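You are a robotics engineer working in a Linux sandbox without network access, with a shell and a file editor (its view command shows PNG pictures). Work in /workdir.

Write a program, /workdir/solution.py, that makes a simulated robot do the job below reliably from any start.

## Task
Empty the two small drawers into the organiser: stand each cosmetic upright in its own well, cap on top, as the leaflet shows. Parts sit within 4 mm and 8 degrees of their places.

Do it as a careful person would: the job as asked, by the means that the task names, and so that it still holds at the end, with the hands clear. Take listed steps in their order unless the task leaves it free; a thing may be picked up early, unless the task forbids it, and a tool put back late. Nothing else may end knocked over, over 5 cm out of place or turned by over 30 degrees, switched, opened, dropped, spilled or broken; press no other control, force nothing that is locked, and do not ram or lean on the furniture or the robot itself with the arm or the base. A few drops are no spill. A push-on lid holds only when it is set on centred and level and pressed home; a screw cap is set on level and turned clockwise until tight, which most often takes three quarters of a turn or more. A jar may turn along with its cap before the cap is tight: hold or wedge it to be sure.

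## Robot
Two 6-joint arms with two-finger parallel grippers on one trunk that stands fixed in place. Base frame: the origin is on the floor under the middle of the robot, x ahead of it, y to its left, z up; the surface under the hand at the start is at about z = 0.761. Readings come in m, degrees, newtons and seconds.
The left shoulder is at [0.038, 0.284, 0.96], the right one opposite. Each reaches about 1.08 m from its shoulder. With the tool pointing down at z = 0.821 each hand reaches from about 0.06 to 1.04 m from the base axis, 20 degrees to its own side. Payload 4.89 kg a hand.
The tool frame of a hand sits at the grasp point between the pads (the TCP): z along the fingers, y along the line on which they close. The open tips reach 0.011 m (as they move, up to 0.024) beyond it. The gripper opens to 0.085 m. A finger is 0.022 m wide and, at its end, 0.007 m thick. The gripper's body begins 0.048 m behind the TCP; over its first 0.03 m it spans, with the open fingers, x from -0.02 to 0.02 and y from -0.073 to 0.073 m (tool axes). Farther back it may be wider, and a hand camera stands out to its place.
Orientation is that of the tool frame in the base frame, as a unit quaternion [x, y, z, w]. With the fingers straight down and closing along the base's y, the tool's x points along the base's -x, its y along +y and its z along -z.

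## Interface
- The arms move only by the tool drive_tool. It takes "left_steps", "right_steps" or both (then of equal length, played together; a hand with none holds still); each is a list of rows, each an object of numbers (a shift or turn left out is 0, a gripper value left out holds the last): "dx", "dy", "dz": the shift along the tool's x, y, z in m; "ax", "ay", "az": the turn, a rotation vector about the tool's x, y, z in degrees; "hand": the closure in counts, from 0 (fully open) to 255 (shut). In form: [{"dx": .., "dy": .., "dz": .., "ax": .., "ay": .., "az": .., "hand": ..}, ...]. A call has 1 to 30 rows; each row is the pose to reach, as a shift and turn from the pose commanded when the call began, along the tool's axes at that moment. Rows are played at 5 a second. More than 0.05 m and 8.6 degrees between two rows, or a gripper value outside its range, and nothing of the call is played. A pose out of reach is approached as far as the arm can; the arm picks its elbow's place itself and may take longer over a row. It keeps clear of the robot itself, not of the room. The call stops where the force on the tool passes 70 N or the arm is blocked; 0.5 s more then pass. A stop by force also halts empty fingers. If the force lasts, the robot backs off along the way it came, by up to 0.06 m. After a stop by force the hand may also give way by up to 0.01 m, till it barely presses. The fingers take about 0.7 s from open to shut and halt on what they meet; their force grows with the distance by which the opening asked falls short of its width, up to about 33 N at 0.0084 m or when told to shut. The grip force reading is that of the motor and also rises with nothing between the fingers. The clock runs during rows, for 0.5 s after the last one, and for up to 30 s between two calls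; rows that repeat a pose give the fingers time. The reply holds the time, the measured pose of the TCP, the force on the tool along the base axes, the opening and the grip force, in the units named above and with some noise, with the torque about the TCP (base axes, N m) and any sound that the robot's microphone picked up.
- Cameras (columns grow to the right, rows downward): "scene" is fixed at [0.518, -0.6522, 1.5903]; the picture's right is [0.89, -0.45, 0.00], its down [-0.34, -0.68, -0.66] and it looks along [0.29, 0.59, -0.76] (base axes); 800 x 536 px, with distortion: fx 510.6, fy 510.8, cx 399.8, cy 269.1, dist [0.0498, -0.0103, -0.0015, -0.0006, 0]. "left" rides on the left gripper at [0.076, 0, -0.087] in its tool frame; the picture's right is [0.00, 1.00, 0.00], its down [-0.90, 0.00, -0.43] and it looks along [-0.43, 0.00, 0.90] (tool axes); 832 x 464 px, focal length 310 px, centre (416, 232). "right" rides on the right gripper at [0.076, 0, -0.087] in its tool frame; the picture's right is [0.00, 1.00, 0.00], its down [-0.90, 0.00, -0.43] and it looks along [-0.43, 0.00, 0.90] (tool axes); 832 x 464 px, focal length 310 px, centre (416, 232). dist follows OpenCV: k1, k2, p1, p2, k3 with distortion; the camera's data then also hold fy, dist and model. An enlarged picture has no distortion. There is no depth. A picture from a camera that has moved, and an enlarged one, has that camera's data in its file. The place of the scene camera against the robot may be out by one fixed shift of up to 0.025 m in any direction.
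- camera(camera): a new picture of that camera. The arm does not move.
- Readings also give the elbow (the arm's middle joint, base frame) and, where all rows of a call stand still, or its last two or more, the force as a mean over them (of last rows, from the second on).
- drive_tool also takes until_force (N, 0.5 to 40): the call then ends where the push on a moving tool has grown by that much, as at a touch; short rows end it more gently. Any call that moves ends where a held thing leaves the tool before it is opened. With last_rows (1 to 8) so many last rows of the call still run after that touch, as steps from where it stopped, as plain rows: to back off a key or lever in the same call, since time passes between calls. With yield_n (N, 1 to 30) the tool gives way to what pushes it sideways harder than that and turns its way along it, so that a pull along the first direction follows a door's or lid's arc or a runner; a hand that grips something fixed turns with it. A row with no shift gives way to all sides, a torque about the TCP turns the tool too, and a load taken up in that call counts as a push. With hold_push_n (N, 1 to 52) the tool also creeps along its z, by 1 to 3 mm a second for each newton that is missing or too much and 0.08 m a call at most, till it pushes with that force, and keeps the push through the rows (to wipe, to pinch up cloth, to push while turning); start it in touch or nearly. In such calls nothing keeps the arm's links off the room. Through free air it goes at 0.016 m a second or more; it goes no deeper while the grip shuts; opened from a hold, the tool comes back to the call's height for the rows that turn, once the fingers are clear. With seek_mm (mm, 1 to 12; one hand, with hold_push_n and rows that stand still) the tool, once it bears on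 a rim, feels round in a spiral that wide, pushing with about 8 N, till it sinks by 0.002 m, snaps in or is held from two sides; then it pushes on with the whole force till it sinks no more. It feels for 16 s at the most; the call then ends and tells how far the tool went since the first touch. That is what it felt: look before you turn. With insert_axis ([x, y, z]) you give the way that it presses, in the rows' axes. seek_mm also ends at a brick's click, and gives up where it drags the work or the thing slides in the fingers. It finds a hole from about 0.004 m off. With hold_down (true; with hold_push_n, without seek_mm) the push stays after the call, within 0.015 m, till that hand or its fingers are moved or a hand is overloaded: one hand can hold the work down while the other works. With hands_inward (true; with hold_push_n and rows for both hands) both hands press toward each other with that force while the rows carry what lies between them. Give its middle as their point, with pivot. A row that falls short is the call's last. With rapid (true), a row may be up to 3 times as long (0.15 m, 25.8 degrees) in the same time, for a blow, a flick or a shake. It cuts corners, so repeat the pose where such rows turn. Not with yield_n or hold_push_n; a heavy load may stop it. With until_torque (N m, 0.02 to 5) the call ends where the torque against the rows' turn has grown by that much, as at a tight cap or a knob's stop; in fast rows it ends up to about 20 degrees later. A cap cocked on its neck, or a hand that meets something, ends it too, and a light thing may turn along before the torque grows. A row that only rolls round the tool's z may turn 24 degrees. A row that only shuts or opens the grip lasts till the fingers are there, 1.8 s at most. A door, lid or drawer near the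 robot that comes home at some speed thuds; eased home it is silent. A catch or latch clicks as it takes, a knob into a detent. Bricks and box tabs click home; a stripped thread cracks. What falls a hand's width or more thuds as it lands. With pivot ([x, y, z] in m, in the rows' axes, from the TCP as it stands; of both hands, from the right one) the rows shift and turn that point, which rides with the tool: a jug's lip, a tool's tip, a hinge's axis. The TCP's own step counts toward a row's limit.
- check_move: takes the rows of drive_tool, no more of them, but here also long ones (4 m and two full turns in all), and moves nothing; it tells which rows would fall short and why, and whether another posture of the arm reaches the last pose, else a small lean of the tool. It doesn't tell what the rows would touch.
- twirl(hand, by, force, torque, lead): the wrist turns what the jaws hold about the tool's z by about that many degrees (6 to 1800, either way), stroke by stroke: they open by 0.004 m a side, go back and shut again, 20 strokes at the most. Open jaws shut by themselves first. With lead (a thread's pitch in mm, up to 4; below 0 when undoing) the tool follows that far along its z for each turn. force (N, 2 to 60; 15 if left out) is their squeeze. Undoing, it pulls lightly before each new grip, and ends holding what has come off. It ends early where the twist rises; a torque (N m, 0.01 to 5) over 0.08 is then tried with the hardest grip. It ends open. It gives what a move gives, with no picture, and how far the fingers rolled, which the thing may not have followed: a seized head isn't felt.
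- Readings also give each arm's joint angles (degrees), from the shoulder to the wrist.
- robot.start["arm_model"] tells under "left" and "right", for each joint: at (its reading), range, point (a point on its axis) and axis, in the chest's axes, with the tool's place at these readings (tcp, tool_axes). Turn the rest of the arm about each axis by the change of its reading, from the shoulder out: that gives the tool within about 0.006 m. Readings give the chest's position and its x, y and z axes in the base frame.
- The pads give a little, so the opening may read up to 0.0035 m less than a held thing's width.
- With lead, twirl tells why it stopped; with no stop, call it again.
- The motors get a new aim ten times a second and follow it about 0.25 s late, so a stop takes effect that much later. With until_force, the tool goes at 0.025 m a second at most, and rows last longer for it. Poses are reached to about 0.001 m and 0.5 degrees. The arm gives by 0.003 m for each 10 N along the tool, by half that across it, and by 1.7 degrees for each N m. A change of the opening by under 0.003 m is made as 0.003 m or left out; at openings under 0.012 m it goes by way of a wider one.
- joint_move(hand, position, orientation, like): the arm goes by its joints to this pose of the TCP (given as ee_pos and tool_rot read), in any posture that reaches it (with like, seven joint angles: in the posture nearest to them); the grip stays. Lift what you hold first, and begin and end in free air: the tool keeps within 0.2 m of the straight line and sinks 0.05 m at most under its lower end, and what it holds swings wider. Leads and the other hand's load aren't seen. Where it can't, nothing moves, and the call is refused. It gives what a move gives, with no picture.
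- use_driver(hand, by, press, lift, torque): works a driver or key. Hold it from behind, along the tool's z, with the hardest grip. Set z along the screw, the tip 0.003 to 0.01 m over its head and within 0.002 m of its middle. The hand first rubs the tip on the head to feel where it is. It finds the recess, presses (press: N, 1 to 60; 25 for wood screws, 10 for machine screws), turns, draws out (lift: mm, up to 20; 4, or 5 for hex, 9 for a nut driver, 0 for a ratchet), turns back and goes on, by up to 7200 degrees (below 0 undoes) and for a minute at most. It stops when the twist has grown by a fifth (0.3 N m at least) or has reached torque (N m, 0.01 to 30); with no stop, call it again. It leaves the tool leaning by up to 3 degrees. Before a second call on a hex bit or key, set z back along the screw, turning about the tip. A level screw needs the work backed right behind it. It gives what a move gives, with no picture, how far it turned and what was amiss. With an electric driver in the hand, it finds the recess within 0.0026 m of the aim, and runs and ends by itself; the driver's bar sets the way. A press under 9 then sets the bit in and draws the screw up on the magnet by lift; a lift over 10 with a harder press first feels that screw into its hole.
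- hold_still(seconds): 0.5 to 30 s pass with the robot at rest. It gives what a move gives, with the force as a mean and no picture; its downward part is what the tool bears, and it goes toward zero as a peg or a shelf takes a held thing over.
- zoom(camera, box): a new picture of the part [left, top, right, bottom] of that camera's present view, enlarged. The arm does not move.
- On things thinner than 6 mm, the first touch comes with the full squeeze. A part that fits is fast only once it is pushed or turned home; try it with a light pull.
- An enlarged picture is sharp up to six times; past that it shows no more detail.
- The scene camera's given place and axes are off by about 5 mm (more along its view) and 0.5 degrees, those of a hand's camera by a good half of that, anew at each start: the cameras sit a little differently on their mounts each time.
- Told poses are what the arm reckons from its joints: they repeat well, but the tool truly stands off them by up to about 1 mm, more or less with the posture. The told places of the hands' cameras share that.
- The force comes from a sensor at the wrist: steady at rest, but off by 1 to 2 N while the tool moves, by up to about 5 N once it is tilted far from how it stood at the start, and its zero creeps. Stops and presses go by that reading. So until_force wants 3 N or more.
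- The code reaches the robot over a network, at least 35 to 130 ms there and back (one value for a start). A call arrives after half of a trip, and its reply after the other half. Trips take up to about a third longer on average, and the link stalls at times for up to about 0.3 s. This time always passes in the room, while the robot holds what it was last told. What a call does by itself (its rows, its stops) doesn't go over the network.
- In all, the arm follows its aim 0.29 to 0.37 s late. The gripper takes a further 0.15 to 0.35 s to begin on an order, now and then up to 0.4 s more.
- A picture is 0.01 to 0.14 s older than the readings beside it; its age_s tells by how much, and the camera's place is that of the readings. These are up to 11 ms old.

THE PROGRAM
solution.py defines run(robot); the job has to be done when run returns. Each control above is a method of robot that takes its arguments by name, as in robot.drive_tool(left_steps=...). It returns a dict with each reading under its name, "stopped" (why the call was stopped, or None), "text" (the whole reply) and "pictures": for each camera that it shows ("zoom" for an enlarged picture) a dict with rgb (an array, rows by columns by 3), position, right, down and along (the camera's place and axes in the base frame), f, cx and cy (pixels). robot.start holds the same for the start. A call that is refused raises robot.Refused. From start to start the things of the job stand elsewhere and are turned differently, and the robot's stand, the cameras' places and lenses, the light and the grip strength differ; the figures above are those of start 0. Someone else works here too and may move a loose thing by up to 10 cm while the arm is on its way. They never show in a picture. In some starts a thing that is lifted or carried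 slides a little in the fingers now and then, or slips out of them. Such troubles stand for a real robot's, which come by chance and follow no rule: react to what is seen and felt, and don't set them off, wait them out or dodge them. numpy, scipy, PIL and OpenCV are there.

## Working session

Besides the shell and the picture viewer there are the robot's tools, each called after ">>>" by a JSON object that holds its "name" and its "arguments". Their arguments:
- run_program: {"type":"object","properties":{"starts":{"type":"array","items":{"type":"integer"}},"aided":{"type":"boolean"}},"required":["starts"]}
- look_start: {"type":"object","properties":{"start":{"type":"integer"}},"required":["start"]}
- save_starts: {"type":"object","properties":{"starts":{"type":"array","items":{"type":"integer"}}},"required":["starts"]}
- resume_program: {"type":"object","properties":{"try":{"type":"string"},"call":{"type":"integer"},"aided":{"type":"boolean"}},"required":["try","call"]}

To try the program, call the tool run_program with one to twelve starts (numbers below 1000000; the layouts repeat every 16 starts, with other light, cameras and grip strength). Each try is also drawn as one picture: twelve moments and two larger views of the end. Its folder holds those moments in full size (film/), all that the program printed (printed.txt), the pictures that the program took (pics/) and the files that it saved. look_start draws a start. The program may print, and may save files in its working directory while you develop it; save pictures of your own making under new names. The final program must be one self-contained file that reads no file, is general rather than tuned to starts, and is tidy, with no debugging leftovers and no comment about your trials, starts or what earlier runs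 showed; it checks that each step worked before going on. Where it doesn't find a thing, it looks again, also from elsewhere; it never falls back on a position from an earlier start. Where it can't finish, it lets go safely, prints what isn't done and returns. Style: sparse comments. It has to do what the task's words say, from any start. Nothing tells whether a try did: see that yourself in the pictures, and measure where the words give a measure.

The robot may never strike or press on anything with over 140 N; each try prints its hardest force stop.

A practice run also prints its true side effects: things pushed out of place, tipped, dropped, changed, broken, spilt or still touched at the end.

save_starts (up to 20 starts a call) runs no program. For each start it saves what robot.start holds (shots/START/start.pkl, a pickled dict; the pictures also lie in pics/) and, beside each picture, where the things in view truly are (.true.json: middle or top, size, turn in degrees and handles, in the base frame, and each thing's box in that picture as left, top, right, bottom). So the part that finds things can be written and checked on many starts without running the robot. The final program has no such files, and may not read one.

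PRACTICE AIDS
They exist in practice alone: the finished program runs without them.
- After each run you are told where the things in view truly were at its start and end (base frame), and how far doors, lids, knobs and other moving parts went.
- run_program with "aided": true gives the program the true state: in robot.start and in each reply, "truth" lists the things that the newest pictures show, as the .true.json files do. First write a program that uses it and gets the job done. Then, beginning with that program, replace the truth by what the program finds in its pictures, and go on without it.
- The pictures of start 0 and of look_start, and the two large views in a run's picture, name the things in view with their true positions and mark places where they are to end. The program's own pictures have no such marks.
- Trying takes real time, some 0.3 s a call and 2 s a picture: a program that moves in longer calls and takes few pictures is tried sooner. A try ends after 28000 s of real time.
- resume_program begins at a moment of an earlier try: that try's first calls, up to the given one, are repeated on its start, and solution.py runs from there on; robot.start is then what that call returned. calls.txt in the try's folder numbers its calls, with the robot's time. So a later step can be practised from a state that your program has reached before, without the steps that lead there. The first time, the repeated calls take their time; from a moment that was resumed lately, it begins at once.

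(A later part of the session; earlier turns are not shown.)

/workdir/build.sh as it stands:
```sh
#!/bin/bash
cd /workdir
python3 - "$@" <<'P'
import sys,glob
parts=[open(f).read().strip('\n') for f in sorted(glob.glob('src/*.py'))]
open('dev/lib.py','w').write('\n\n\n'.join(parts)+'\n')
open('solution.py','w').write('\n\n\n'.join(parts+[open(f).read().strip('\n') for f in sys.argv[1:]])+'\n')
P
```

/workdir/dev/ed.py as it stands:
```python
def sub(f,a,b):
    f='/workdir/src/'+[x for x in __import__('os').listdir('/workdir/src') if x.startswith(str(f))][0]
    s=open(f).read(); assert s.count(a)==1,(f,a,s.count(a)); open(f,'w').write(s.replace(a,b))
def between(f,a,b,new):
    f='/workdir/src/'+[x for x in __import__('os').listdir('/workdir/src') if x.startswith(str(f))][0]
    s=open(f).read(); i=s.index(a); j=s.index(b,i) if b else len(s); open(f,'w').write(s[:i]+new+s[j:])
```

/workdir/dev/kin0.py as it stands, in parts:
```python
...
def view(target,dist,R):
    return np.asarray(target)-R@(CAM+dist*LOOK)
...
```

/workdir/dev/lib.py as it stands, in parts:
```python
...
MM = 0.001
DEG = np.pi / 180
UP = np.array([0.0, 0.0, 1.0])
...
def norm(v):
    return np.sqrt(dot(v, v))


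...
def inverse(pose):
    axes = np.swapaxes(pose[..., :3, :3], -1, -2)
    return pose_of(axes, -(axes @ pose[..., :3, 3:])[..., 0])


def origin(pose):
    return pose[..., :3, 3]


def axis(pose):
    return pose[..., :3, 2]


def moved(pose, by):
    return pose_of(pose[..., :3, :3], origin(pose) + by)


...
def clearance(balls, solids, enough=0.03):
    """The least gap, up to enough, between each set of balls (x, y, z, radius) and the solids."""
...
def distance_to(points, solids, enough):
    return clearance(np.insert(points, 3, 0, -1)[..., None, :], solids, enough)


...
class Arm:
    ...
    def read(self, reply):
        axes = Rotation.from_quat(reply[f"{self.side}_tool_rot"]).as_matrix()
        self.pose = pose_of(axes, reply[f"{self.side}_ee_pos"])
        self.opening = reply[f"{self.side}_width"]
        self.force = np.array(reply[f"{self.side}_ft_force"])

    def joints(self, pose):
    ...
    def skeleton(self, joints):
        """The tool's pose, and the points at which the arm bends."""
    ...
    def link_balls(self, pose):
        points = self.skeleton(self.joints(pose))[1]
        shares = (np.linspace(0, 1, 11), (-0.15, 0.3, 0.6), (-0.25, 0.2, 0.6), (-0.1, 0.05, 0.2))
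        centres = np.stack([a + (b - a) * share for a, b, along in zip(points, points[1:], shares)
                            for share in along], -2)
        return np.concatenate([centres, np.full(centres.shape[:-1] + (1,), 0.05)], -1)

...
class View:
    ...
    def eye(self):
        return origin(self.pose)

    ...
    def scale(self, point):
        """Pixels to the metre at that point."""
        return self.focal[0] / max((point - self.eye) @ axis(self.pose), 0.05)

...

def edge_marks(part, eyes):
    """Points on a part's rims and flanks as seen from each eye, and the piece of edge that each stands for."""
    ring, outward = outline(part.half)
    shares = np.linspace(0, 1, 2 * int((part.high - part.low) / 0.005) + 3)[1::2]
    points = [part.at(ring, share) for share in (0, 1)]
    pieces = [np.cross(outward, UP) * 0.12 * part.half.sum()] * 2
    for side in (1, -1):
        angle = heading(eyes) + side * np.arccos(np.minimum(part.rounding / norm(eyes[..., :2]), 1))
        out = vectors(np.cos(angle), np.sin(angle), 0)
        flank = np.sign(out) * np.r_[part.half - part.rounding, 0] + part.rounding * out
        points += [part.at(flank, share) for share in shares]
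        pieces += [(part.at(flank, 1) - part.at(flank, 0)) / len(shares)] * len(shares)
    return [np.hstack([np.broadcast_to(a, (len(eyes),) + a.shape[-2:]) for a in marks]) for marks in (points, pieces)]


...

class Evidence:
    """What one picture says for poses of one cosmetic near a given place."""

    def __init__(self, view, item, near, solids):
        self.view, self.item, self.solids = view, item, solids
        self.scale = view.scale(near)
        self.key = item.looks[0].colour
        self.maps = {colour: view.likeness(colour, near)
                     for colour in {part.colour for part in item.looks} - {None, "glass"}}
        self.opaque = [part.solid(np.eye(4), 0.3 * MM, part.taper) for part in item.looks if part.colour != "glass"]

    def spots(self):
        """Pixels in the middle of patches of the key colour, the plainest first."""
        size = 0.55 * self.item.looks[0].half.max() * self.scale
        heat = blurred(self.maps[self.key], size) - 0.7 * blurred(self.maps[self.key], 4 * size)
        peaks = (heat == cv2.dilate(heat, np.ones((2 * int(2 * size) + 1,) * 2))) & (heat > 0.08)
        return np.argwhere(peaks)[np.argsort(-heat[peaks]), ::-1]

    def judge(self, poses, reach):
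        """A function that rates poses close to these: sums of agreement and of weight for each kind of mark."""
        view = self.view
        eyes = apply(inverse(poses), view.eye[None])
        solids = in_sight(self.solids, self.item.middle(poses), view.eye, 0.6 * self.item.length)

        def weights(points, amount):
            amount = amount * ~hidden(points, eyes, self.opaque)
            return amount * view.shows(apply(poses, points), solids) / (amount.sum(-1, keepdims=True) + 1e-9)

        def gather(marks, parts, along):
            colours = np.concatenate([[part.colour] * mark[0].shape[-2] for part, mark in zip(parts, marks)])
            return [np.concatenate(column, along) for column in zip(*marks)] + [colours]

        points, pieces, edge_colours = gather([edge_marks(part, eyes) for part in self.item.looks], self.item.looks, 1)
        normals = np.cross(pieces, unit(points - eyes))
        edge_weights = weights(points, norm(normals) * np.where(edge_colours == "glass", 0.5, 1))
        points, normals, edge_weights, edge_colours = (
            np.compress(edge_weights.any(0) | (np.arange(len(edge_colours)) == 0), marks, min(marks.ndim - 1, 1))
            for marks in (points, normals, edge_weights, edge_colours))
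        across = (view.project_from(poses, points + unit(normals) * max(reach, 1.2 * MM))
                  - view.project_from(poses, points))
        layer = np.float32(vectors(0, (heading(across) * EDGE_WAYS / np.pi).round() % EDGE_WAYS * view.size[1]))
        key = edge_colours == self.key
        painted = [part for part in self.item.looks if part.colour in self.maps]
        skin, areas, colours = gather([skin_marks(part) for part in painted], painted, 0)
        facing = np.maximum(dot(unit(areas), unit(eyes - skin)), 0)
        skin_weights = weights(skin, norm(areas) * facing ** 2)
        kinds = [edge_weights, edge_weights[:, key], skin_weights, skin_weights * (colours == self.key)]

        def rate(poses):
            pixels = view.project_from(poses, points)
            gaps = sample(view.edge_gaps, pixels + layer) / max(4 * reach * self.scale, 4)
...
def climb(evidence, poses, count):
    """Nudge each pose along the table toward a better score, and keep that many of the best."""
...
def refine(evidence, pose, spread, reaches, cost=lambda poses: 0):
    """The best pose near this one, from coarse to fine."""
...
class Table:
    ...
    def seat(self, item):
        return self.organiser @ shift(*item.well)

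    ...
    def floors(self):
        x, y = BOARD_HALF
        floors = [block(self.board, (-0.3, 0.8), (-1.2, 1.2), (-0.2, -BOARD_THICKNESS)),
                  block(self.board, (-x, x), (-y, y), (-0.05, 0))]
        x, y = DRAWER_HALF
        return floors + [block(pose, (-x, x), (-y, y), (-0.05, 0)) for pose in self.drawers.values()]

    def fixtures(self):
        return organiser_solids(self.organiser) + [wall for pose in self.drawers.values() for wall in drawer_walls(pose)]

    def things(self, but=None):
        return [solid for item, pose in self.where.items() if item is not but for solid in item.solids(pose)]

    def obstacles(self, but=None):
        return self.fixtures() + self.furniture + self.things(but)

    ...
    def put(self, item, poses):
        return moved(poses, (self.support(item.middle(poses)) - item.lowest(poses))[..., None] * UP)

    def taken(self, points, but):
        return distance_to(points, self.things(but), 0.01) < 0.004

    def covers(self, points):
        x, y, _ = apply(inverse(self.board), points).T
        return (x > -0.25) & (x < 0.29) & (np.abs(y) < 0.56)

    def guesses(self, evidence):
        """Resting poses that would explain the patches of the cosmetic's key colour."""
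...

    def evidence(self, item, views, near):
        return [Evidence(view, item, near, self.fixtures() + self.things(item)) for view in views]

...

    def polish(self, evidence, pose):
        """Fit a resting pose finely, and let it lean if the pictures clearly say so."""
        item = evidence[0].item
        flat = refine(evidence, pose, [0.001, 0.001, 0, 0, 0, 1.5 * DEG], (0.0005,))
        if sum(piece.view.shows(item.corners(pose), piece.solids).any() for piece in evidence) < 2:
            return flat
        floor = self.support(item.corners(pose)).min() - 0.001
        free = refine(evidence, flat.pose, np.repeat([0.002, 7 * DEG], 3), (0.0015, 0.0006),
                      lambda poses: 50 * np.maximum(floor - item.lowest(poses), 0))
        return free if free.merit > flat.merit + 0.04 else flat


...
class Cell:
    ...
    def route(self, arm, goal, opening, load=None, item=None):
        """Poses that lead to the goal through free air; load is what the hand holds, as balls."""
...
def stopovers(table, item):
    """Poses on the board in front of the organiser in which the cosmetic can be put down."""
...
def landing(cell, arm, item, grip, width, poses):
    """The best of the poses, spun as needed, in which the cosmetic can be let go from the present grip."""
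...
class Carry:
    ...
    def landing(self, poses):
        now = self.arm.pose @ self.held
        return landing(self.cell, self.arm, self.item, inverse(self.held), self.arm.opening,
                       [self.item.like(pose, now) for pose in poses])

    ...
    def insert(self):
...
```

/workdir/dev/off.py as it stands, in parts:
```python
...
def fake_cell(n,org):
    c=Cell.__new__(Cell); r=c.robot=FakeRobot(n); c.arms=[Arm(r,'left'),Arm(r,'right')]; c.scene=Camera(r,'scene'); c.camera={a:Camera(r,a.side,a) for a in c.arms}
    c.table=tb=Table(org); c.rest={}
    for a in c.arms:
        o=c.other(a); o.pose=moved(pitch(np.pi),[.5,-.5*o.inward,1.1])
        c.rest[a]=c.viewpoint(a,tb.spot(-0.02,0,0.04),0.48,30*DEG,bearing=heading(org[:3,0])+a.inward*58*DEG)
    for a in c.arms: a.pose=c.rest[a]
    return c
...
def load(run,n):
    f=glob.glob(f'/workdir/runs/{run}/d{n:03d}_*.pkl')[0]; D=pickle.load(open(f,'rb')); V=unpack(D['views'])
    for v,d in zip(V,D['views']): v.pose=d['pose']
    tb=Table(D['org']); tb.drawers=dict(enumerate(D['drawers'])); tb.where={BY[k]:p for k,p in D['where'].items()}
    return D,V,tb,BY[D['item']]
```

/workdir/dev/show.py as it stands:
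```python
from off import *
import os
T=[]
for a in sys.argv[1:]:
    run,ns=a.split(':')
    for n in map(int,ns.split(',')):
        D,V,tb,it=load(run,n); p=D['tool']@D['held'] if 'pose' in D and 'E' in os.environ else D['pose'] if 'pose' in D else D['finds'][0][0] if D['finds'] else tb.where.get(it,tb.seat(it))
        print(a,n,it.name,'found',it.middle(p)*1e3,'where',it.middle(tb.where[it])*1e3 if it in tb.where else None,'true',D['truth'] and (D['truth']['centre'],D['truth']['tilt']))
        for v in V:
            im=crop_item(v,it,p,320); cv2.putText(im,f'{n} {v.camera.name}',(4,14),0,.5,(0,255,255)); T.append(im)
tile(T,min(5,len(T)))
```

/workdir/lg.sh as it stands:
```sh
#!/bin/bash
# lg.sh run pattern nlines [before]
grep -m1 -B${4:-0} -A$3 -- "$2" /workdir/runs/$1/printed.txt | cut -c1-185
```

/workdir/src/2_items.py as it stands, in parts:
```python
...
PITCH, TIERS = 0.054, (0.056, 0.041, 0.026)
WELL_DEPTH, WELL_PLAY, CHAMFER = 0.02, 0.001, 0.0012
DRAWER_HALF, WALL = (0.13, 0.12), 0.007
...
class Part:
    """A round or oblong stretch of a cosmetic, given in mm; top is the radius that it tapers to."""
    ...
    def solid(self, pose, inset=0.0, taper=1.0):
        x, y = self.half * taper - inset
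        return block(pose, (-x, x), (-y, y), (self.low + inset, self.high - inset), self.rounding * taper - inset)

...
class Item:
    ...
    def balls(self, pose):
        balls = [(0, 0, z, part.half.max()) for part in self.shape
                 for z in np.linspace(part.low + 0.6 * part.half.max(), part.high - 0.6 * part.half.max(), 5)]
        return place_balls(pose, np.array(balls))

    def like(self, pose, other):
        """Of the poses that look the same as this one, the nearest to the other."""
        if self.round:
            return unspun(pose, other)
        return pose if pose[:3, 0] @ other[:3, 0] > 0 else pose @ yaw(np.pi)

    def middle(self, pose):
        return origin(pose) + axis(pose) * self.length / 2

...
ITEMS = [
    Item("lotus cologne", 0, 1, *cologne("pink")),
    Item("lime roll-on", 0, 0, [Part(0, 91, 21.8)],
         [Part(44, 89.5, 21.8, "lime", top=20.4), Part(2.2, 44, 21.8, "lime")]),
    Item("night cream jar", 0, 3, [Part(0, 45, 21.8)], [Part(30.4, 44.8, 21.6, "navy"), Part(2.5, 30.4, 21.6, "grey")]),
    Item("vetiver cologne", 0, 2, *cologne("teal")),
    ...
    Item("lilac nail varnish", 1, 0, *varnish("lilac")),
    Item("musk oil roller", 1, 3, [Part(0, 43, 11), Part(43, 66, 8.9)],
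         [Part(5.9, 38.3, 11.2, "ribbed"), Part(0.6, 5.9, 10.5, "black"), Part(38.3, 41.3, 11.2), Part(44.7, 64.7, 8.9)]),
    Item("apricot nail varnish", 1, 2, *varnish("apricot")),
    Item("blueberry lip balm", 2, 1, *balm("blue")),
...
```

View /workdir/m.png

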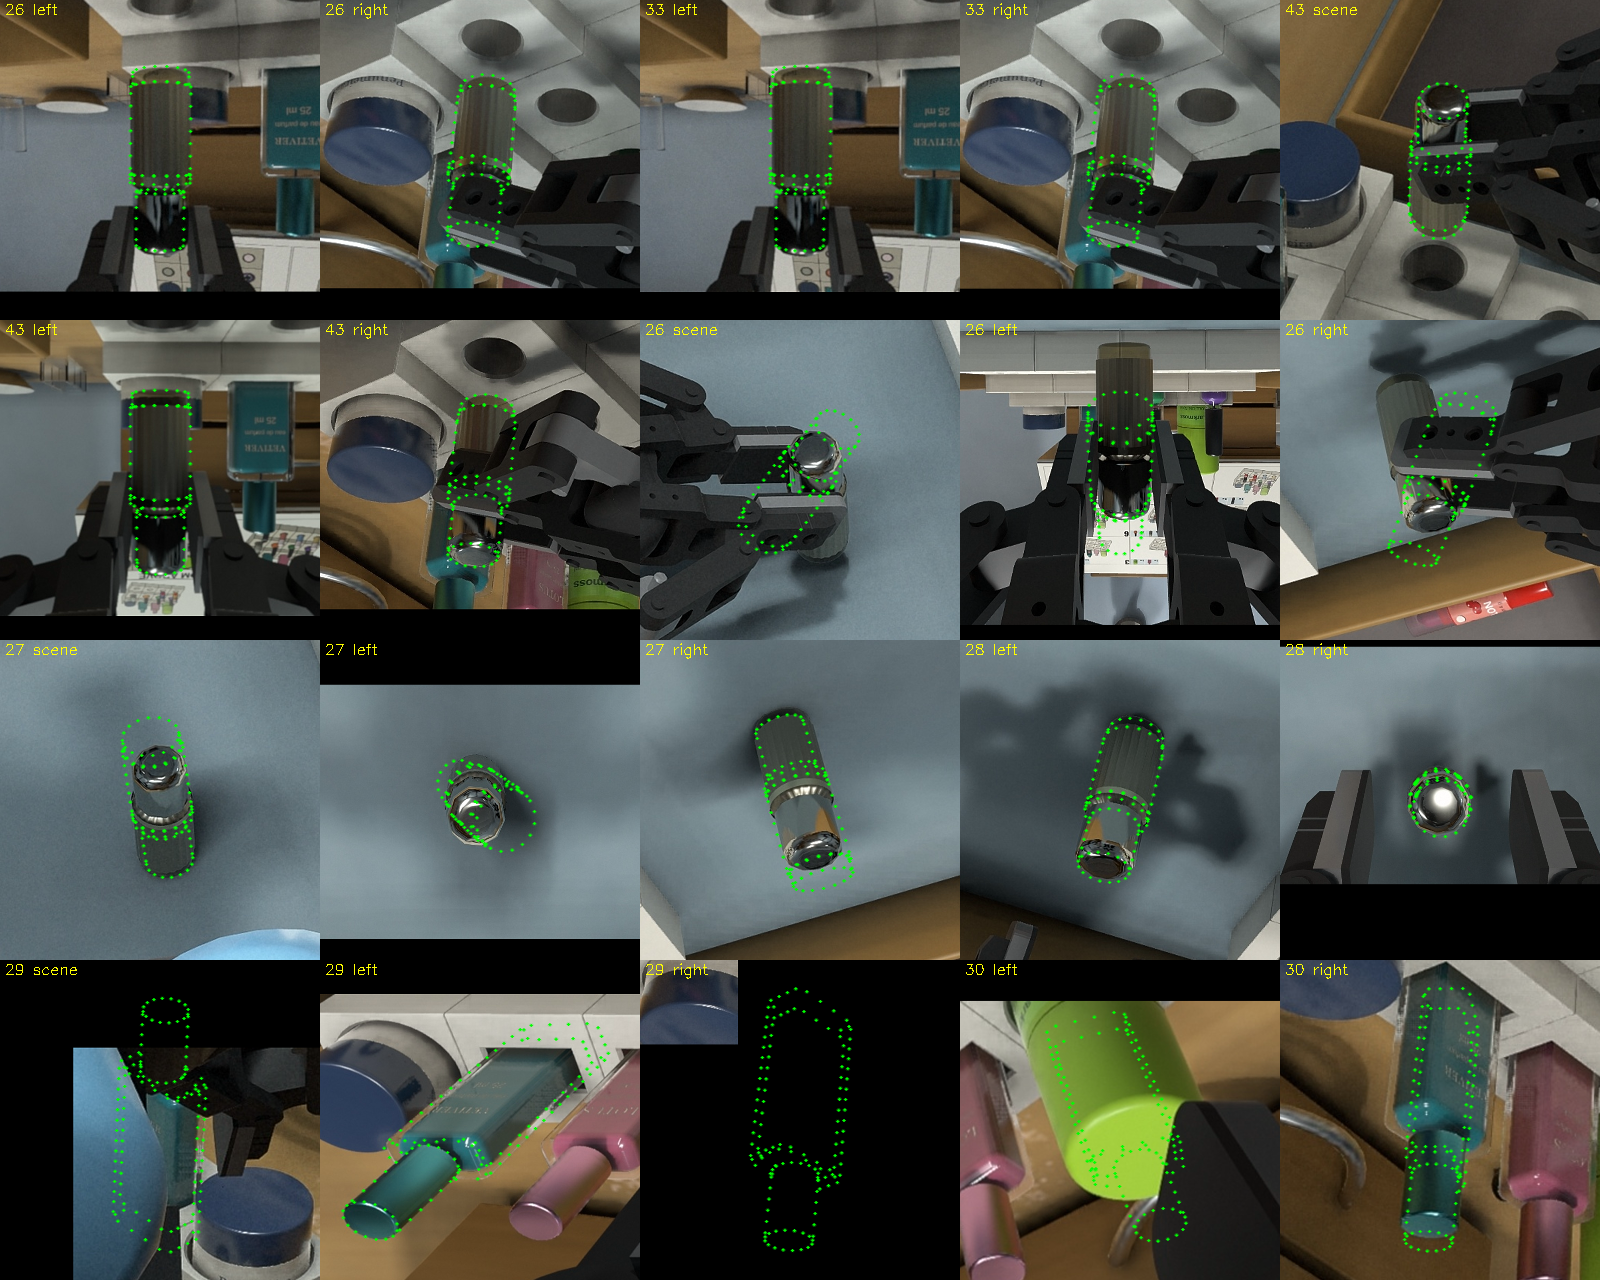

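```bash
cd /workdir && python3 - <<'E'
import re,glob
import numpy as np
for f in sorted(glob.glob('runs/010_*/printed.txt')):
    print(f); cur='';seen=set(); L=open(f).read().split('\n')
    for i,l in enumerate(L):
        m=re.match(r'\[.*?\] (\w+) .* ([lr]) c\d.* ([WS])$',l)
        if m: cur=m[1]; mode=m[3]; desc=l[l.index(' '+m[2]+' c'):]
        if 'measure' in l and 'change' in l and mode=='W' and cur not in seen:
            seen.add(cur); nxt=[x for x in L[i+1:i+8] if 'lower short' in x]; loc=[x for x in L[i+1:i+9] if 'locate' in x]
            print(cur[:5],desc.split()[0],desc.split()[2],re.sub(r"'(\w)\w+'",r'\1',re.sub(r' +',' ',l[18:])).replace('change','ch'),nxt[0].split('short')[1].split()[0] if nxt else '', '|',' '.join(re.findall(r'locate (\d+).*?\] (\[0\.\d+)',loc[0])[0]) if loc else '')
E
```

```text
runs/010_start1/printed.txt
lotus r b55  5 [s, l, r] m 0.61 ch [-1.35 0.66 0.97] [ 0.43 0.35 -0.29] err [-0.94 1.18 0.13] lean 0.9/0 w 31.9 0.1 | 6 [0.49
lime r b45  8 [s, l, r] m 0.69 ch [-0.67 -0.4 -0.27] [-0.44 0.25 -0. ] err [-1.56 1.11 0.43] lean 0.3/0 w 43.7 -0.0 | 9 [0.64
night l b55  11 [l] m 0.76 ch [ 0.56 0.22 -0.61] [-0.53 -1.11 0. ] err [-1.62 0.86 0.84] lean 1.1/0 w 43.2 0.7 | 12 [0.6
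vetiv r b55  16 [s, l, r] m 0.59 ch [-1.2 0.63 0.08] [0.2 0.85 0.18] err [-1.47 1.24 -0.12] lean 0.9/1 w 31.9 -0.2 | 17 [0.39
mint l b25  20 [l, r] m 0.59 ch [-0.78 0.66 0.65] [0.62 0.45 0. ] err [-1.35 0.69 0.72] lean 0.8/1 w 15.1 -0.1 | 21 [0.51
lilac r b25  23 [s, l, r] m 0.54 ch [-2.05 -0.6 1.19] [-0.45 2.25 -0.01] err [-0.89 0.92 0.34] lean 1.8/1 w 15.1 0.4 | 24 [0.49
musk l b65  26 [l, r] m 0.46 ch [ 8.7 0.98 16.6 ] [ 1.25 -0.79 0.05] err [ 7.48 -0.6 15.82] lean 1.1/1 w 21.6 22.8 | 
apric r b25  45 [s, l, r] m 0.60 ch [-0.29 0.12 0.96] [-0.26 1.15 -0.01] err [-0.47 0.57 0.7 ] lean 1.5/1 w 15.1 0.8 | 46 [0.5
blueb l b55  48 [l, r] m 0.72 ch [-0.86 0.43 1.09] [ 1.19 -0.26 -0. ] err [-0.97 -0.57 0.85] lean 1.1/0 w 18.4 -0.5 | 49 [0.39
banan r b65  55 [s, l, r] m 0.66 ch [ 0.33 -0.28 -0.15] [-0.56 0.07 -0. ] err [-0.91 0.61 -0.52] lean 0.5/0 w 18.0 0.1 | 56 [0.39
brick r b65  63 [s, l, r] m 0.61 ch [0.15 0.23 0.71] [-0.18 -0.83 0. ] err [-1.74 0.85 -0.25] lean 0.7/0 w 18.0 0.1 | 64 [0.37
melon l b65  104 [l, r] m 0.65 ch [-0.24 0.64 0.48] [ 0.26 -1.41 -0. ] err [-2.16 -0.75 0.7 ] lean 1.5/0 w 18.0 -0.1 | 105 [0.42
runs/010_start2/printed.txt
lotus r b55  5 [s, l, r] m 0.61 ch [ 0.51 -0.02 0.48] [ 0.04 -0.23 -0. ] err [-0.38 -0.01 -0.23] lean 0.2/0 w 32.0 0.6 | 6 [0.45
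lime r b25  8 [l, r] m 0.61 ch [-0.42 0.2 -0.05] [ 0.77 -0.22 0. ] err [-0.34 -0.1 -0. ] lean 1.0/0 w 43.2 0.4 | 9 [0.55
night r b15  13 [s, l, r] m 0.62 ch [-0.51 -0.29 -0.37] [0.14 0.26 0. ] err [-0.33 -0.15 -0.15] lean 0.6/1 w 43.2 0.0 | 14 [0.55
vetiv r b55  18 [s, l, r] m 0.60 ch [-0.1 0.88 -0.06] [0.78 0.3 0.36] err [-0.32 0.27 0.06] lean 0.8/0 w 32.0 -0.2 | 19 [0.4
mint r b55  37 [s, l, r] m 0.55 ch [-0.06 -0.07 -0.12] [-0.11 -0.16 0. ] err [-0.45 0.26 0.64] lean 0.6/1 w 15.2 0.1 | 38 [0.47
lilac r b25  40 [s, l, r] m 0.55 ch [-0.02 0.26 -0.21] [ 0.71 2.96 -0.01] err [ 1.34 -0.19 0.25] lean 3.1/1 w 15.2 0.2 | 41 [0.47
musk l b65  43 [l, r] m 0.48 ch [-0.03 -0.96 0.75] [-1.08 -0.03 -0. ] err [-0.88 -0.14 -0.38] lean 1.2/2 w 21.6 0.2 | 44 [0.51
apric r b25  47 [l, r] m 0.59 ch [0.52 0.32 1.43] [ 0.17 -0.26 -0. ] err [0.13 0.03 0.66] lean 0.4/1 w 15.2 0.1 | 48 [0.49
blueb l b65  50 [l] m 0.64 ch [2.11 0.23 0.01] [-0.24 -1.25 0.01] err [-0.13 0.11 0.28] lean 1.5/1 w 18.4 -0.1 | 51 [0.4
banan r b55  53 [s, l, r] m 0.62 ch [-0.14 -0.16 1.03] [-0.02 -0.08 -0. ] err [ 0.04 -0.36 0.09] lean 0.2/0 w 18.0 0.2 | 54 [0.39
brick r b55  61 [s, l, r] m 0.61 ch [ 0.31 -0.5 -0.12] [-0.49 -0.43 0. ] err [-1.1 0.36 0.51] lean 0.7/0 w 18.0 -0.1 | 62 [0.41
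melon r b15  365 [s, r] m 0.65 ch [ 1.02 0.46 -0.15] [ 0.37 -1.07 -0. ] err [-0.46 0.35 -0.17] lean 0.8/0 w 18.4 -0.3 | 366 [0.6
runs/010_start4/printed.txt
lotus r b55  3 [s, l, r] m 0.61 ch [1.26 0.26 0.06] [-0.1 -0.61 -0.02] err [ 0.24 0.27 -1.03] lean 0.9/1 w 32.0 0.2 | 4 [0.45
lime r b25  6 [l, r] m 0.62 ch [ 0.63 -0.4 0.16] [0.08 0.03 0. ] err [0.35 0.08 0.13] lean 0.1/1 w 43.2 0.1 | 7 [0.59
night l b45  9 [s, l] m 0.73 ch [-0.13 0.9 -0.55] [-0.5 -0.48 0. ] err [0.34 1.12 0.01] lean 0.6/0 w 43.2 0.2 | 10 [0.63
vetiv r b55  15 [s, l, r] m 0.62 ch [ 7.27 0.16 -1.82] [-0.55 -4.41 0.07] err [-0.12 0.49 -0.44] lean 4.2/4 w 32.0 0.2 | 17 [0.42
mint l b25  19 [s, l, r] m 0.60 ch [ 0.17 0.64 -0.31] [-0.75 -0.15 0. ] err [ 0.86 0.8 -0.65] lean 0.9/1 w 15.4 0.1 | 20 [0.48
lilac r b25  22 [s, l, r] m 0.53 ch [ 0.09 0.42 -0.52] [-0.18 0.31 -0. ] err [0.68 1.08 0.1 ] lean 0.3/1 w 15.4 -0.3 | 23 [0.47
musk l b65  25 [s, l, r] m 0.50 ch [-22.16 -0.85 22.2 ] [ 0.3 29.26 -0.09] err [-5.84 -1.35 17.01] lean 29.3/0 w 21.8 19.0 | 27 [0.54
apric r b25  42 [l, r] m 0.58 ch [ 0.26 -0.54 0.21] [-0.86 0. 0.01] err [ 0.04 0.47 -0.41] lean 1.2/1 w 15.4 0.3 | 43 [0.5
blueb l b55  45 [s, l, r] m 0.70 ch [ 0.31 0.81 -1.09] [ 0.23 -0.27 -0. ] err [0. 0.59 0.21] lean 0.6/0 w 17.9 0.1 | 46 [0.38
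banan r b55  54 [s, l, r] m 0.60 ch [ 0.96 -0.3 -0.2 ] [-0.63 -0.66 0. ] err [0.56 0.42 0.43] lean 1.0/1 w 17.9 0.1 | 55 [0.38
brick r b55  66 [s, l, r] m 0.60 ch [ 0.89 0.72 -0.65] [ 0.25 -0.4 -0. ] err [ 0.09 0.85 -0.4 ] lean 0.6/0 w 17.9 -0.4 | 67 [0.39
runs/010_start7/printed.txt
lotus r b55  5 [s, l, r] m 0.63 ch [ 0.36 -1.37 0.97] [-0.8 -0.79 0.1 ] err [ 0.59 -1.06 -0.59] lean 1.2/0 w 31.9 -0.1 | 6 [0.46
lime r b35  8 [s, l, r] m 0.71 ch [-0.53 -0.42 -0.29] [-0.02 0.06 -0. ] err [ 0.19 -0.38 -0.96] lean 0.5/0 w 43.7 0.4 | 9 [0.65
night l b45  11 [l, r] m 0.64 ch [-0.48 0.14 0.27] [ 0.09 -0.54 0. ] err [ 0.14 0.1 -0.48] lean 1.0/1 w 43.7 -0.3 | 12 [0.6
vetiv r b55  16 [s, l, r] m 0.63 ch [-1.4 0.6 -0.35] [0.51 1.06 0.4 ] err [-0.33 0.73 -0.27] lean 1.1/0 w 31.9 0.7 | 17 [0.4
mint l b25  37 [l, r] m 0.59 ch [ 0.07 0.94 -0.2 ] [ 0.58 0.17 -0. ] err [ 0.23 0.41 -0.44] lean 0.7/1 w 15.1 0.2 | 38 [0.49
lilac r b25  40 [l, r] m 0.52 ch [-0.95 0.46 -0.18] [-0.12 1.47 -0. ] err [ 1.56 0.3 -0.4 ] lean 1.7/0 w 15.1 0.3 | 41 [0.46
musk l b65  43 [s, l, r] m 0.47 ch [-28.44 0.43 22.95] [ 0.17 36.02 -0.04] err [-8.86 1.36 16.38] lean 36.0/0 w 21.6  | 45 [0.54
apric r b25  60 [s, l, r] m 0.59 ch [-0.07 -0.09 1.04] [-0.77 0.03 -0. ] err [0.4 0.74 1.06] lean 0.8/1 w 15.1 -0.6 | 61 [0.51
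blueb l b65  63 [s, l, r] m 0.69 ch [1.33 0.62 0.13] [ 0.8 -0.6 -0. ] err [ 0.33 -0.01 -0.35] lean 1.1/1 w 18.0 -0.3 | 64 [0.4
banan r b55  71 [s, l, r] m 0.64 ch [ 0.16 -0.85 -1.05] [-0.41 -0.25 0. ] err [ 0.62 -0.29 -0.71] lean 0.6/0 w 18.0 -0.6 | 72 [0.38
brick r b55  75 [s, l, r] m 0.63 ch [ 0.31 -0.34 -1.43] [-0.14 -0.39 0. ] err [ 0.14 0.28 -0.82] lean 0.3/1 w 18.0 -0.7 | 76 [0.39
melon l b65  107 [s, l, r] m 0.64 ch [ 0.75 -0.6 -0.75] [-0.18 -0.36 0. ] err [-0.23 -0.77 0.45] lean 0.7/0 w 18.0 0.3 | 108 [0.43
```

```bash
cd /workdir && grep -h "MISSING" runs/010_start*/printed.txt | awk -F']' '{t=substr($1,2)+0; if (t<100) print}'; head -8 runs/010_start2/printed.txt | cut -c1-170; grep -n "melon" runs/010_start2/printed.txt | head -8 | cut -c1-170; ./lg.sh 010_start2 "1204.1. brick lipstick l" 0 6; grep -n " reg " runs/010_start2/printed.txt | head -12; python3 - <<'E'
import glob,json,re
for s in (2,4):
    print(len(glob.glob(f'runs/010_start{s}/pics/*')))
E
du -sh runs; df -h /workdir | tail -1
```

```text
[  39.8] organiser [ 900.54 -145.97  767.52] -0.5603920851819074
[  56.8]   locate 0 mint nail varnish ['scene', 'left', 'right'] [0.66, 0.66, 0.65, 0.48, 0.47] err [-0.11 -0.97  0.86] lean 96.0/96
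[  56.8]   locate 1 musk oil roller ['scene', 'left'] [0.67, 0.66, 0.56, 0.52, 0.5] err [-0.2  -0.26  0.52] lean 90.0/90
[  56.8]   lotus cologne err [-0.33 -0.07  0.52] lean 90.0/90
[  56.8]   lime roll-on err [-0.78  0.25  0.02] lean 0.0/0
[  56.8]   night cream jar err [-0.03 -0.4   0.02] lean 0.0/0
[  56.8]   vetiver cologne err [-1.03 -0.21  0.52] lean 90.0/90
[  56.8]   mint nail varnish err [-0.11 -0.97  0.86] lean 96.0/96
15:[  56.8]   melon lip balm err [-0.04 -0.2   0.82] lean 90.0/90
240:melon lip balm: there is no room to take hold of it
241:[ 848.7] SEARCH melon lip balm
242:[ 848.7]   locate 90 melon lip balm ['left', 'right'] [0.83, 0.51, 0.5, 0.36, 0.33] err [ 0.36 -0.07 -0.18] lean 90.0/90
243:[ 848.7]   melon lip balm err [ 0.36 -0.07 -0.18] lean 90.0/90
244:melon lip balm: there is no room to take hold of it
245:[ 848.7] SEARCH melon lip balm
246:[ 848.7]   locate 91 melon lip balm ['left', 'right'] [0.83, 0.51, 0.35, 0.33, 0.27] err [ 0.44 -0.15 -0.18] lean 90.0/90
[1190.9]   locate 134 banana lip balm ['scene', 'left', 'right'] [0.4, 0.33, 0.33, 0.3] err [-0.28 -0.05  1.52] lean 0.0/0
[1190.9]   banana lip balm MISSING
[1195.8]   banana lip balm MISSING
[1204.1]   banana lip balm MISSING
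[1204.1]   TROUBLE in search it was not found
banana lip balm: it was not found
[1204.1] brick lipstick l c0.32 b105 h38 e4 w18 sp12 sl58,49 S
375:[1251.1]     reg scene [ 0.65 -1.73  0.29] 0.24 of 123
376:[1251.1]     reg left [ 0.84 -0.59  1.84] 0.25 of 103
377:[1251.1]     reg right [ 3.65 -1.75 -0.17] 0.35 of 144
396:[1294.2]     reg left [ 0.18 -0.27  2.1 ] 0.27 of 97
397:[1294.2]     reg right [-0.22 -1.03 -0.9 ] 0.23 of 83
421:[1354.0]     reg left [0.88 0.1  2.32] 0.27 of 101
422:[1354.0]     reg right [-0.28 -1.73 -0.21] 0.23 of 78
445:[1416.5]     reg scene [ 0.5  -2.25  0.22] 0.16 of 131
446:[1416.5]     reg left [2.1  0.26 2.45] 0.49 of 101
447:[1416.5]     reg right [-0.24 -2.46  1.34] 0.20 of 104
449:[1418.6]     reg scene [-0.01 -0.09 -0.44] 0.11 of 127
450:[1418.6]     reg left [ 2.19 -0.15  2.13] 0.19 of 95
3106
2358
3.8G	runs
/dev/vda        252G  5.3G   76G   7% /
```

View /workdir/runs/010_start2/film.png

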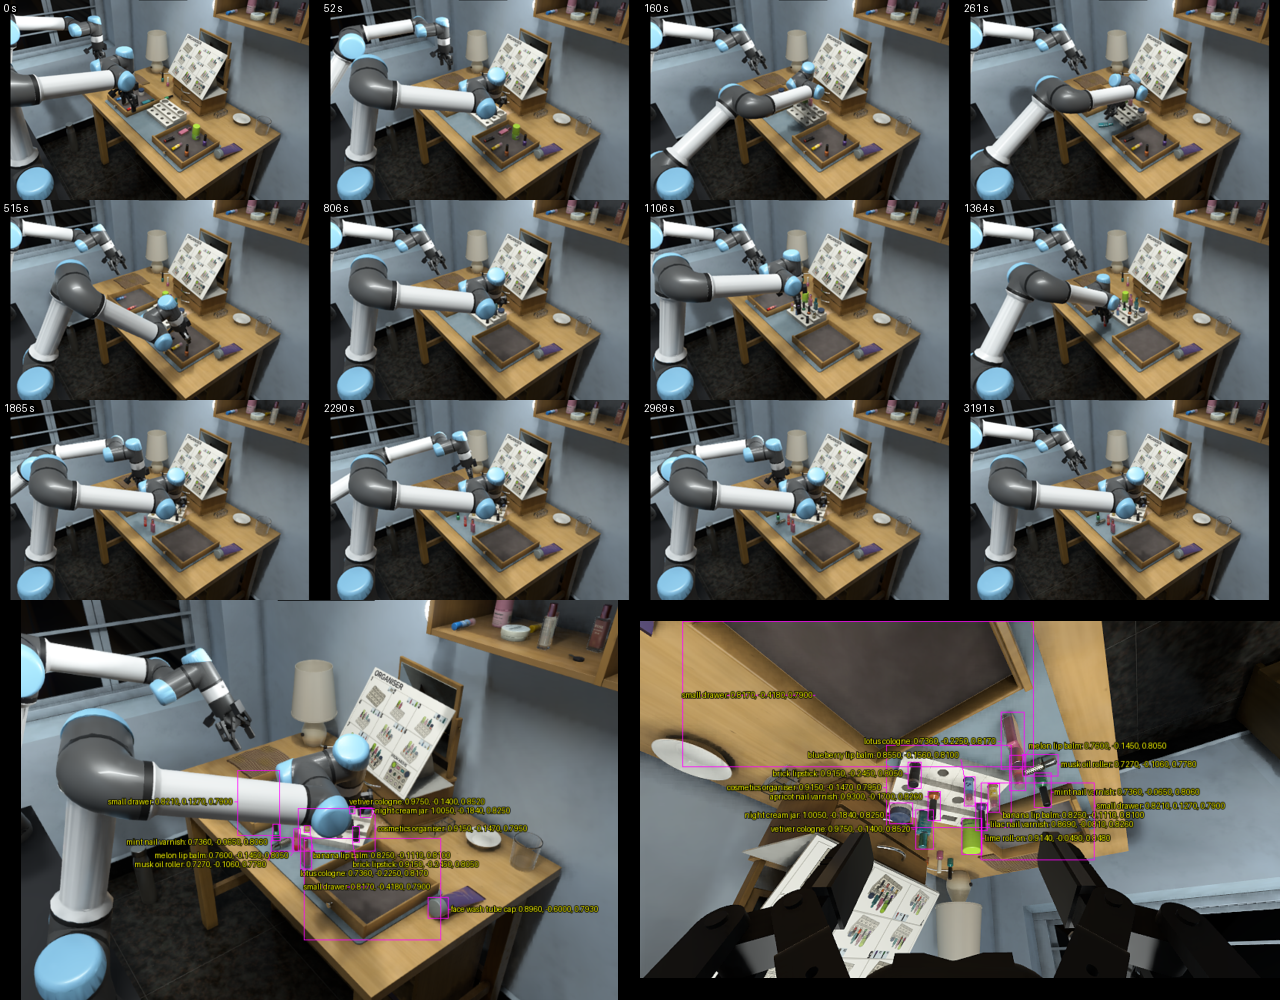

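```bash
cd /workdir && rm -rf runs/010_*/pics && python3 dev/show.py 010_start1:6,17,49,64 010_start2:19,44,38 >/dev/null
```

```text
(no output)
```

View /workdir/m.png

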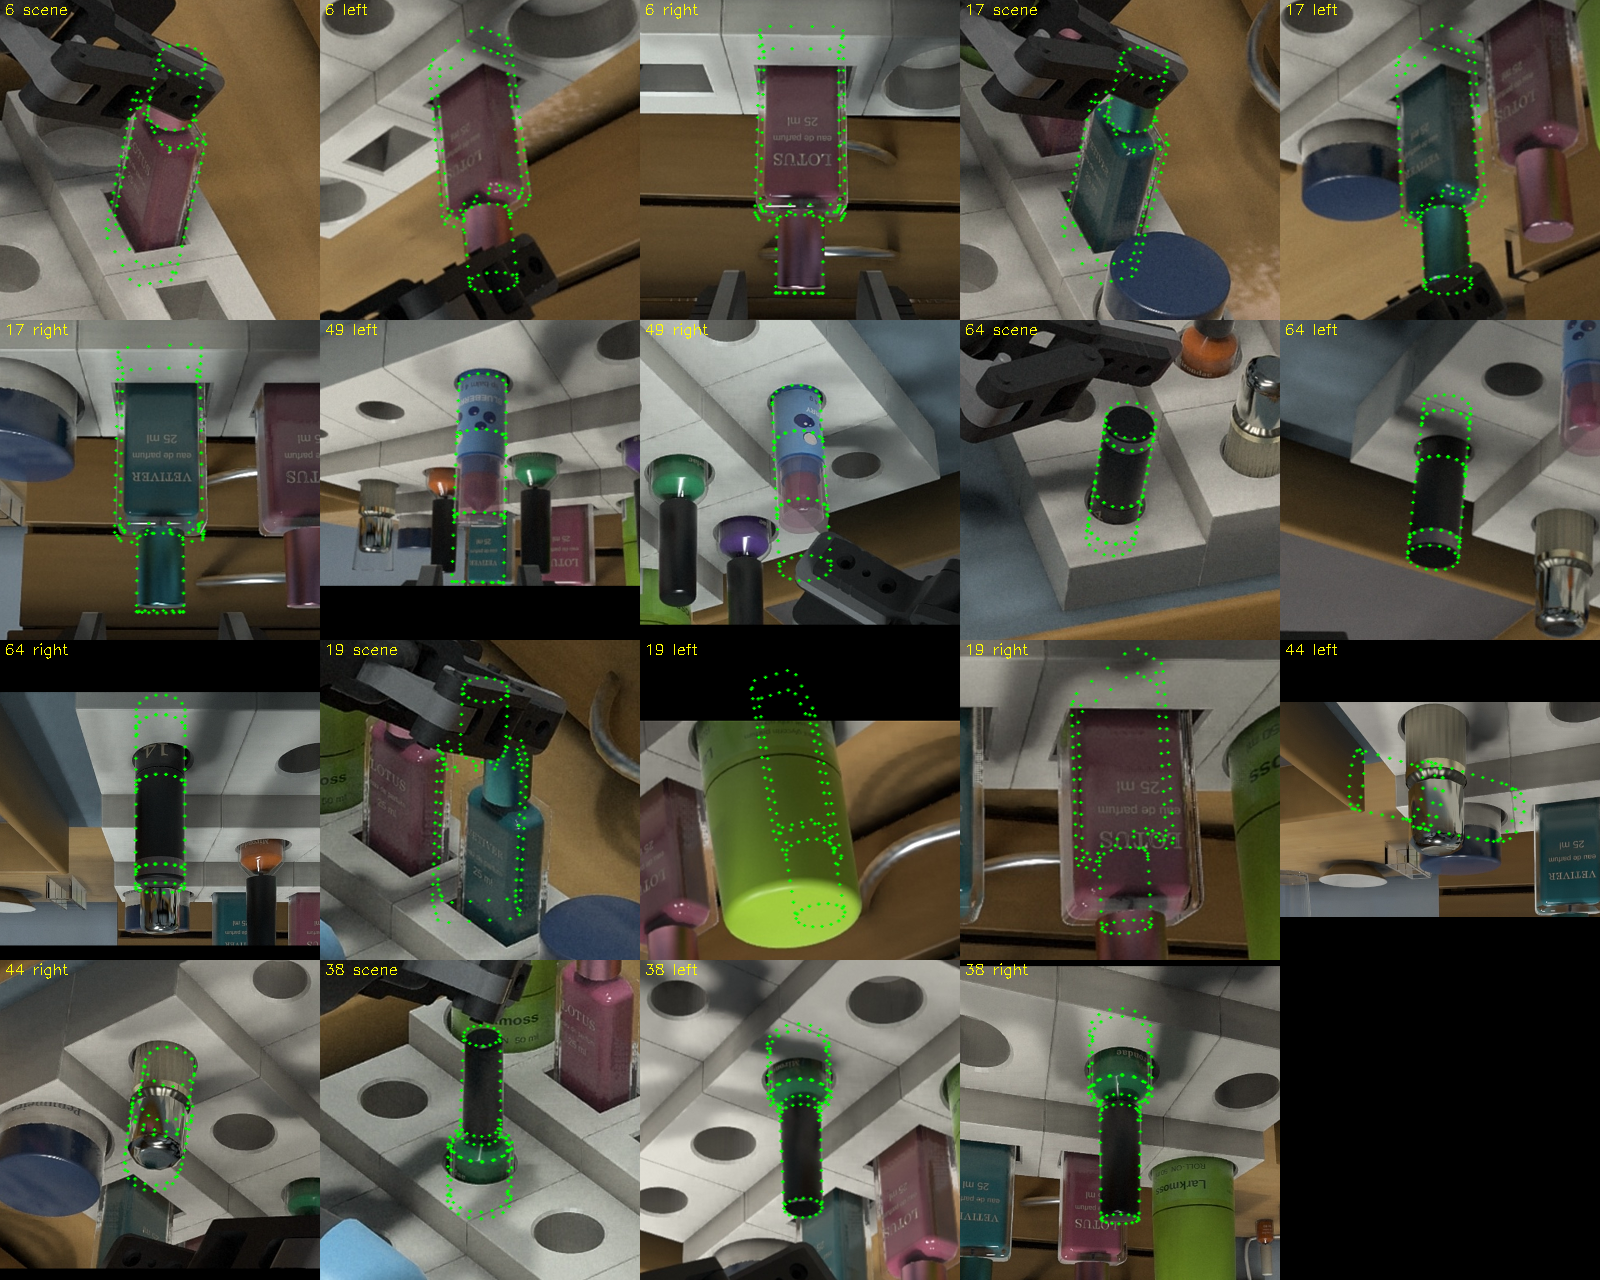

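```bash
cd /workdir && cat > dev/t16.py <<'E'
from off import *
D,V,tb,it=load('010_start7',44); c=fake_cell(7,D['org']); c.table=tb; tb.furniture=[]; a=c.arms[0]; a.pose=D['tool']; held=inverse(a.pose)@D['pose']
print('org',origin(tb.organiser),'now',a.joints(a.pose)/DEG, axis(a.pose)); print(a.skeleton(a.joints(a.pose))[1])
p=landing(c,a,it,inverse(held),.0216,[it.like(q,D['pose']) for q in stopovers(tb,it)])
g=moved(p,.035*UP)@inverse(held); print(a.joints(g)/DEG,axis(g)); print(a.skeleton(a.joints(g))[1])
R=c.route(a,g,.0216,it.balls(held),it); print(len(R))
np.set_printoptions(precision=3)
for r in R[:6]: print(a.skeleton(a.joints(r))[1][1:3].ravel(), clearance(a.link_balls(r),tb.obstacles(it)+tb.floors(),.1))
E
python3 dev/t16.py; ls runs/010_start7/film; python3 -c "
import pickle;s=pickle.load(open('/workdir/shots/7/start.pkl','rb'));m=s['arm_model']['left'];print(m['point'],m['axis'])"
```

```text
org [ 0.9  -0.08  0.77] now [ 34.42  59.19  86.18 207.25 116.96  13.85] [ 0.9  -0.07 -0.42]
[[ 0.36  0.21  1.18]
 [ 0.54  0.09  0.86]
 [ 0.47 -0.02  0.86]
 [ 0.51 -0.05  0.94]
 [ 0.73 -0.07  0.84]]
00_0s.png
01_52s.png
02_129s.png
03_271s.png
04_427s.png
05_679s.png
06_936s.png
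07_1161s.png
08_1437s.png
09_1967s.png
10_2423s.png
11_2925s.png
[[0.06, 0.42, 0.0], [0.0642, 0.2821, 0.0], [0.0642, 0.2821, 0.0], [0.0954, 0.4141, 0.4235], [0.4765, 0.4256, 0.3325], [0.4804, 0.2987, 0.3325], [0.5803, 0.3017, 0.2325]] [[0.0, 0.0, -1.0], [-0.0303, 0.9995, 0.0], [0.0, 0.0, 0.0], [-0.0303, 0.9995, 0.0], [0.0303, -0.9995, 0.0], [0.9995, 0.0303, -0.0002], [0.0002, 0.0002, 1.0]]Traceback (most recent call last):
  File "/workdir/dev/t16.py", line 5, in <module>
    g=moved(p,.035*UP)@inverse(held); print(a.joints(g)/DEG,axis(g)); print(a.skeleton(a.joints(g))[1])
      ~~~~~^^^^^^^^^^^
  File "/workdir/dev/lib.py", line 92, in moved
    return pose_of(pose[..., :3, :3], origin(pose) + by)
                   ~~~~^^^^^^^^^^^^^
TypeError: 'NoneType' object is not subscriptable
```

```bash
cd /workdir && python3 - <<'E'
import sys; sys.path.insert(0,'dev')
from ed import *
sub(2,'WELL_DEPTH, WELL_PLAY, CHAMFER = 0.02,','WELL_DEPTH, WELL_PLAY, CHAMFER = 0.021,')
sub(2,'[Part(0, 43, 11), Part(43, 66, 8.9)],','[Part(0, 66, 10.9)],')
sub(2,'Part(38.3, 41.3, 11.2), Part(44.7, 64.7, 8.9)]),','Part(38.3, 41.3, 11.2),\n          Part(44.7, 64.7, 8.9, "ribbed")]),')
between(6,'class Evidence:','    def spots','''class Evidence:
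    """What one picture says for poses of one cosmetic near a given place.

    Its state is "loose", "held" or "seated". Only while it is loose do the ribs of a mirror finish show for sure.
    """

    def __init__(self, view, item, near, solids, state):
        self.view, self.item, self.solids = view, item, solids
        self.scale = view.scale(near)
        self.looks = [part for part in item.looks if state != "seated" or part.high > WELL_DEPTH + 0.003]
        self.key = self.looks[0].colour
        self.maps = {colour: view.likeness(colour, near)
                     for colour in {part.colour for part in self.looks} - {None, "glass"}}
        if state != "loose" and self.key == "ribbed":
            for likeness in self.maps.values():
                likeness[:] = 1
        self.opaque = [part.solid(np.eye(4), 0.3 * MM, part.taper) for part in item.looks if part.colour != "glass"]

''')
sub(6,'size = 0.55 * self.item.looks[0].half','size = 0.55 * self.looks[0].half')
sub(6,'for part in self.item.looks], self.item.looks, 1)','for part in self.looks], self.looks, 1)')
sub(6,'painted = [part for part in self.item.looks if','painted = [part for part in self.looks if')
between(6,'    def evidence(self','    def polish','''    def evidence(self, item, views, near, state="loose"):
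        return [Evidence(view, item, near, self.fixtures() + self.things(item), state) for view in views]

    def locate(self, item, views, near):
        """Likely poses of the cosmetic in the pictures, the best first."""
        evidence = self.evidence(item, views, near)
        if not evidence:
            return []
        last = self.put(item, self.where.get(item, self.board))
        poses = np.concatenate([[last]] + [self.guesses(piece) for piece in evidence])
        for count in (150, 50):
            poses, rating = climb(evidence, poses, count)
        rating[~self.has_room(item, poses)] = 0
        finds = []
        least = max(0.7 * rating.max(), 0.2)
        while len(finds) < 5 and rating.max() >= least:
            pose = poses[rating.argmax()]
            rating[(norm(origin(poses) - origin(pose)) < 0.008) & (axis(poses) @ axis(pose) > 0.9)
                   & (item.round | (np.abs(poses[:, :3, 0] @ pose[:3, 0]) > 0.8))] = 0
            finds.append(refine(evidence, pose, [0.003, 0.003, 0, 0, 0, 5 * DEG], (0.001,)))
        finds = best_first(finds)
        return [self.polish(evidence, find.pose) for find in finds[:1]] + finds[1:]

    def in_well(self, item, views, seat):
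        """How well the pictures bear out that the cosmetic stands at that seat."""
        evidence = self.evidence(item, views, item.middle(seat), "seated")

        def play(poses):
            return np.maximum(norm(item.middle(poses) - item.middle(seat)) / 0.003 - 1, 0)

        return refine(evidence, seat, np.repeat([0.0005, 1 * DEG], 3), (0.0007,), play).merit if evidence else 0

''')
between(6,'    def taken(self','    def covers','''    def has_room(self, item, poses):
        spine = item.balls(poses)[..., :3]
        return distance_to(spine, self.fixtures() + self.things(item), 0.01).min(-1) > 0.002

''')
sub(6,'''def edge_marks(''','''def best_first(finds):
    return sorted(finds, key=lambda find: -find.merit)


def edge_marks(''')
E
./build.sh; cat > dev/t17.py <<'E'
from off import *
import collections
R=collections.defaultdict(list); N=collections.defaultdict(list); F=collections.defaultdict(list)
for run in ['010_start1','010_start7','010_start4','010_start2']:
    cnt=collections.Counter()
    for f in sorted(glob.glob(f'runs/{run}/d*_loc*.pkl')):
        n=int(f.split('/d')[-1][:3])
        if n>130 or cnt[f[-7:]]>=3: continue
        D,V,tb,it=load(run,n)
        if not V or norm(it.middle(tb.seat(it))-D['truth']['centre'])>.005 or norm(D['near']-it.middle(tb.seat(it)))>.02: continue
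        cnt[f[-7:]]+=1
        for o in ITEMS[:ITEMS.index(it)+1]:
            if o not in tb.where or o is it: tb.where[o]=tb.seat(o)
        R[it.name].append(tb.in_well(it,V,tb.seat(it))); F[it.name].append(tb.in_well(it,V,tb.seat(it)@it.flip))
        for o in ITEMS[ITEMS.index(it)+1:]:
            if o in tb.where and norm(origin(tb.where[o])-origin(tb.seat(o)))>.1 and norm(o.well-it.well)<.06 and cnt[f[-7:]]==1: N[o.name].append(tb.in_well(o,V,tb.seat(o)))
for it in ITEMS: print(it.name[:6],np.sort(R[it.name]),'flip-',np.max(np.array(F[it.name])-R[it.name]).round(2),'empty',np.sort(N[it.name])[-4:])
E
python3 dev/t17.py
```

```text
lotus  [0.48 0.49 0.49 0.49 0.51 0.51 0.51 0.53] flip- -0.11 empty []
lime r [0.56 0.61 0.65 0.65 0.67 0.67 0.67 0.69] flip- -0.04 empty [0.13 0.14 0.14 0.15]
night  [0.56 0.6  0.65 0.66 0.68 0.69 0.7  0.72] flip- -0.25 empty []
vetive [0.46 0.46 0.46 0.46 0.46 0.48 0.49 0.5  0.5  0.5  0.56] flip- -0.13 empty [0.12 0.12 0.12 0.14]
mint n [0.5  0.51 0.52 0.52 0.52 0.53 0.54 0.54] flip- -0.32 empty [0.13 0.14 0.16 0.16]
lilac  [0.48 0.5  0.51 0.52 0.53 0.54 0.54 0.55] flip- -0.3 empty [0.15 0.15 0.15 0.16]
musk o [0.63 0.64 0.65 0.65 0.68 0.71] flip- -0.12 empty [0.26 0.26 0.27 0.33]
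aprico [0.51 0.51 0.53 0.54 0.55 0.56 0.59 0.59] flip- -0.34 empty [0.15 0.15 0.15 0.16]
bluebe [0.62 0.63 0.64 0.64 0.65 0.65 0.66 0.66 0.66 0.66 0.67 0.67] flip- -0.09 empty [0.13 0.13 0.13 0.15]
banana [0.63 0.65 0.65 0.65 0.66 0.66 0.66 0.66 0.67 0.67 0.68] flip- -0.09 empty [0.16 0.17 0.19 0.2 ]
brick  [0.59 0.62 0.65 0.67] flip- -0.12 empty [0.16 0.17]
melon  [0.69 0.71 0.71 0.72] flip- -0.1 empty [0.17 0.17 0.18 0.19]
```

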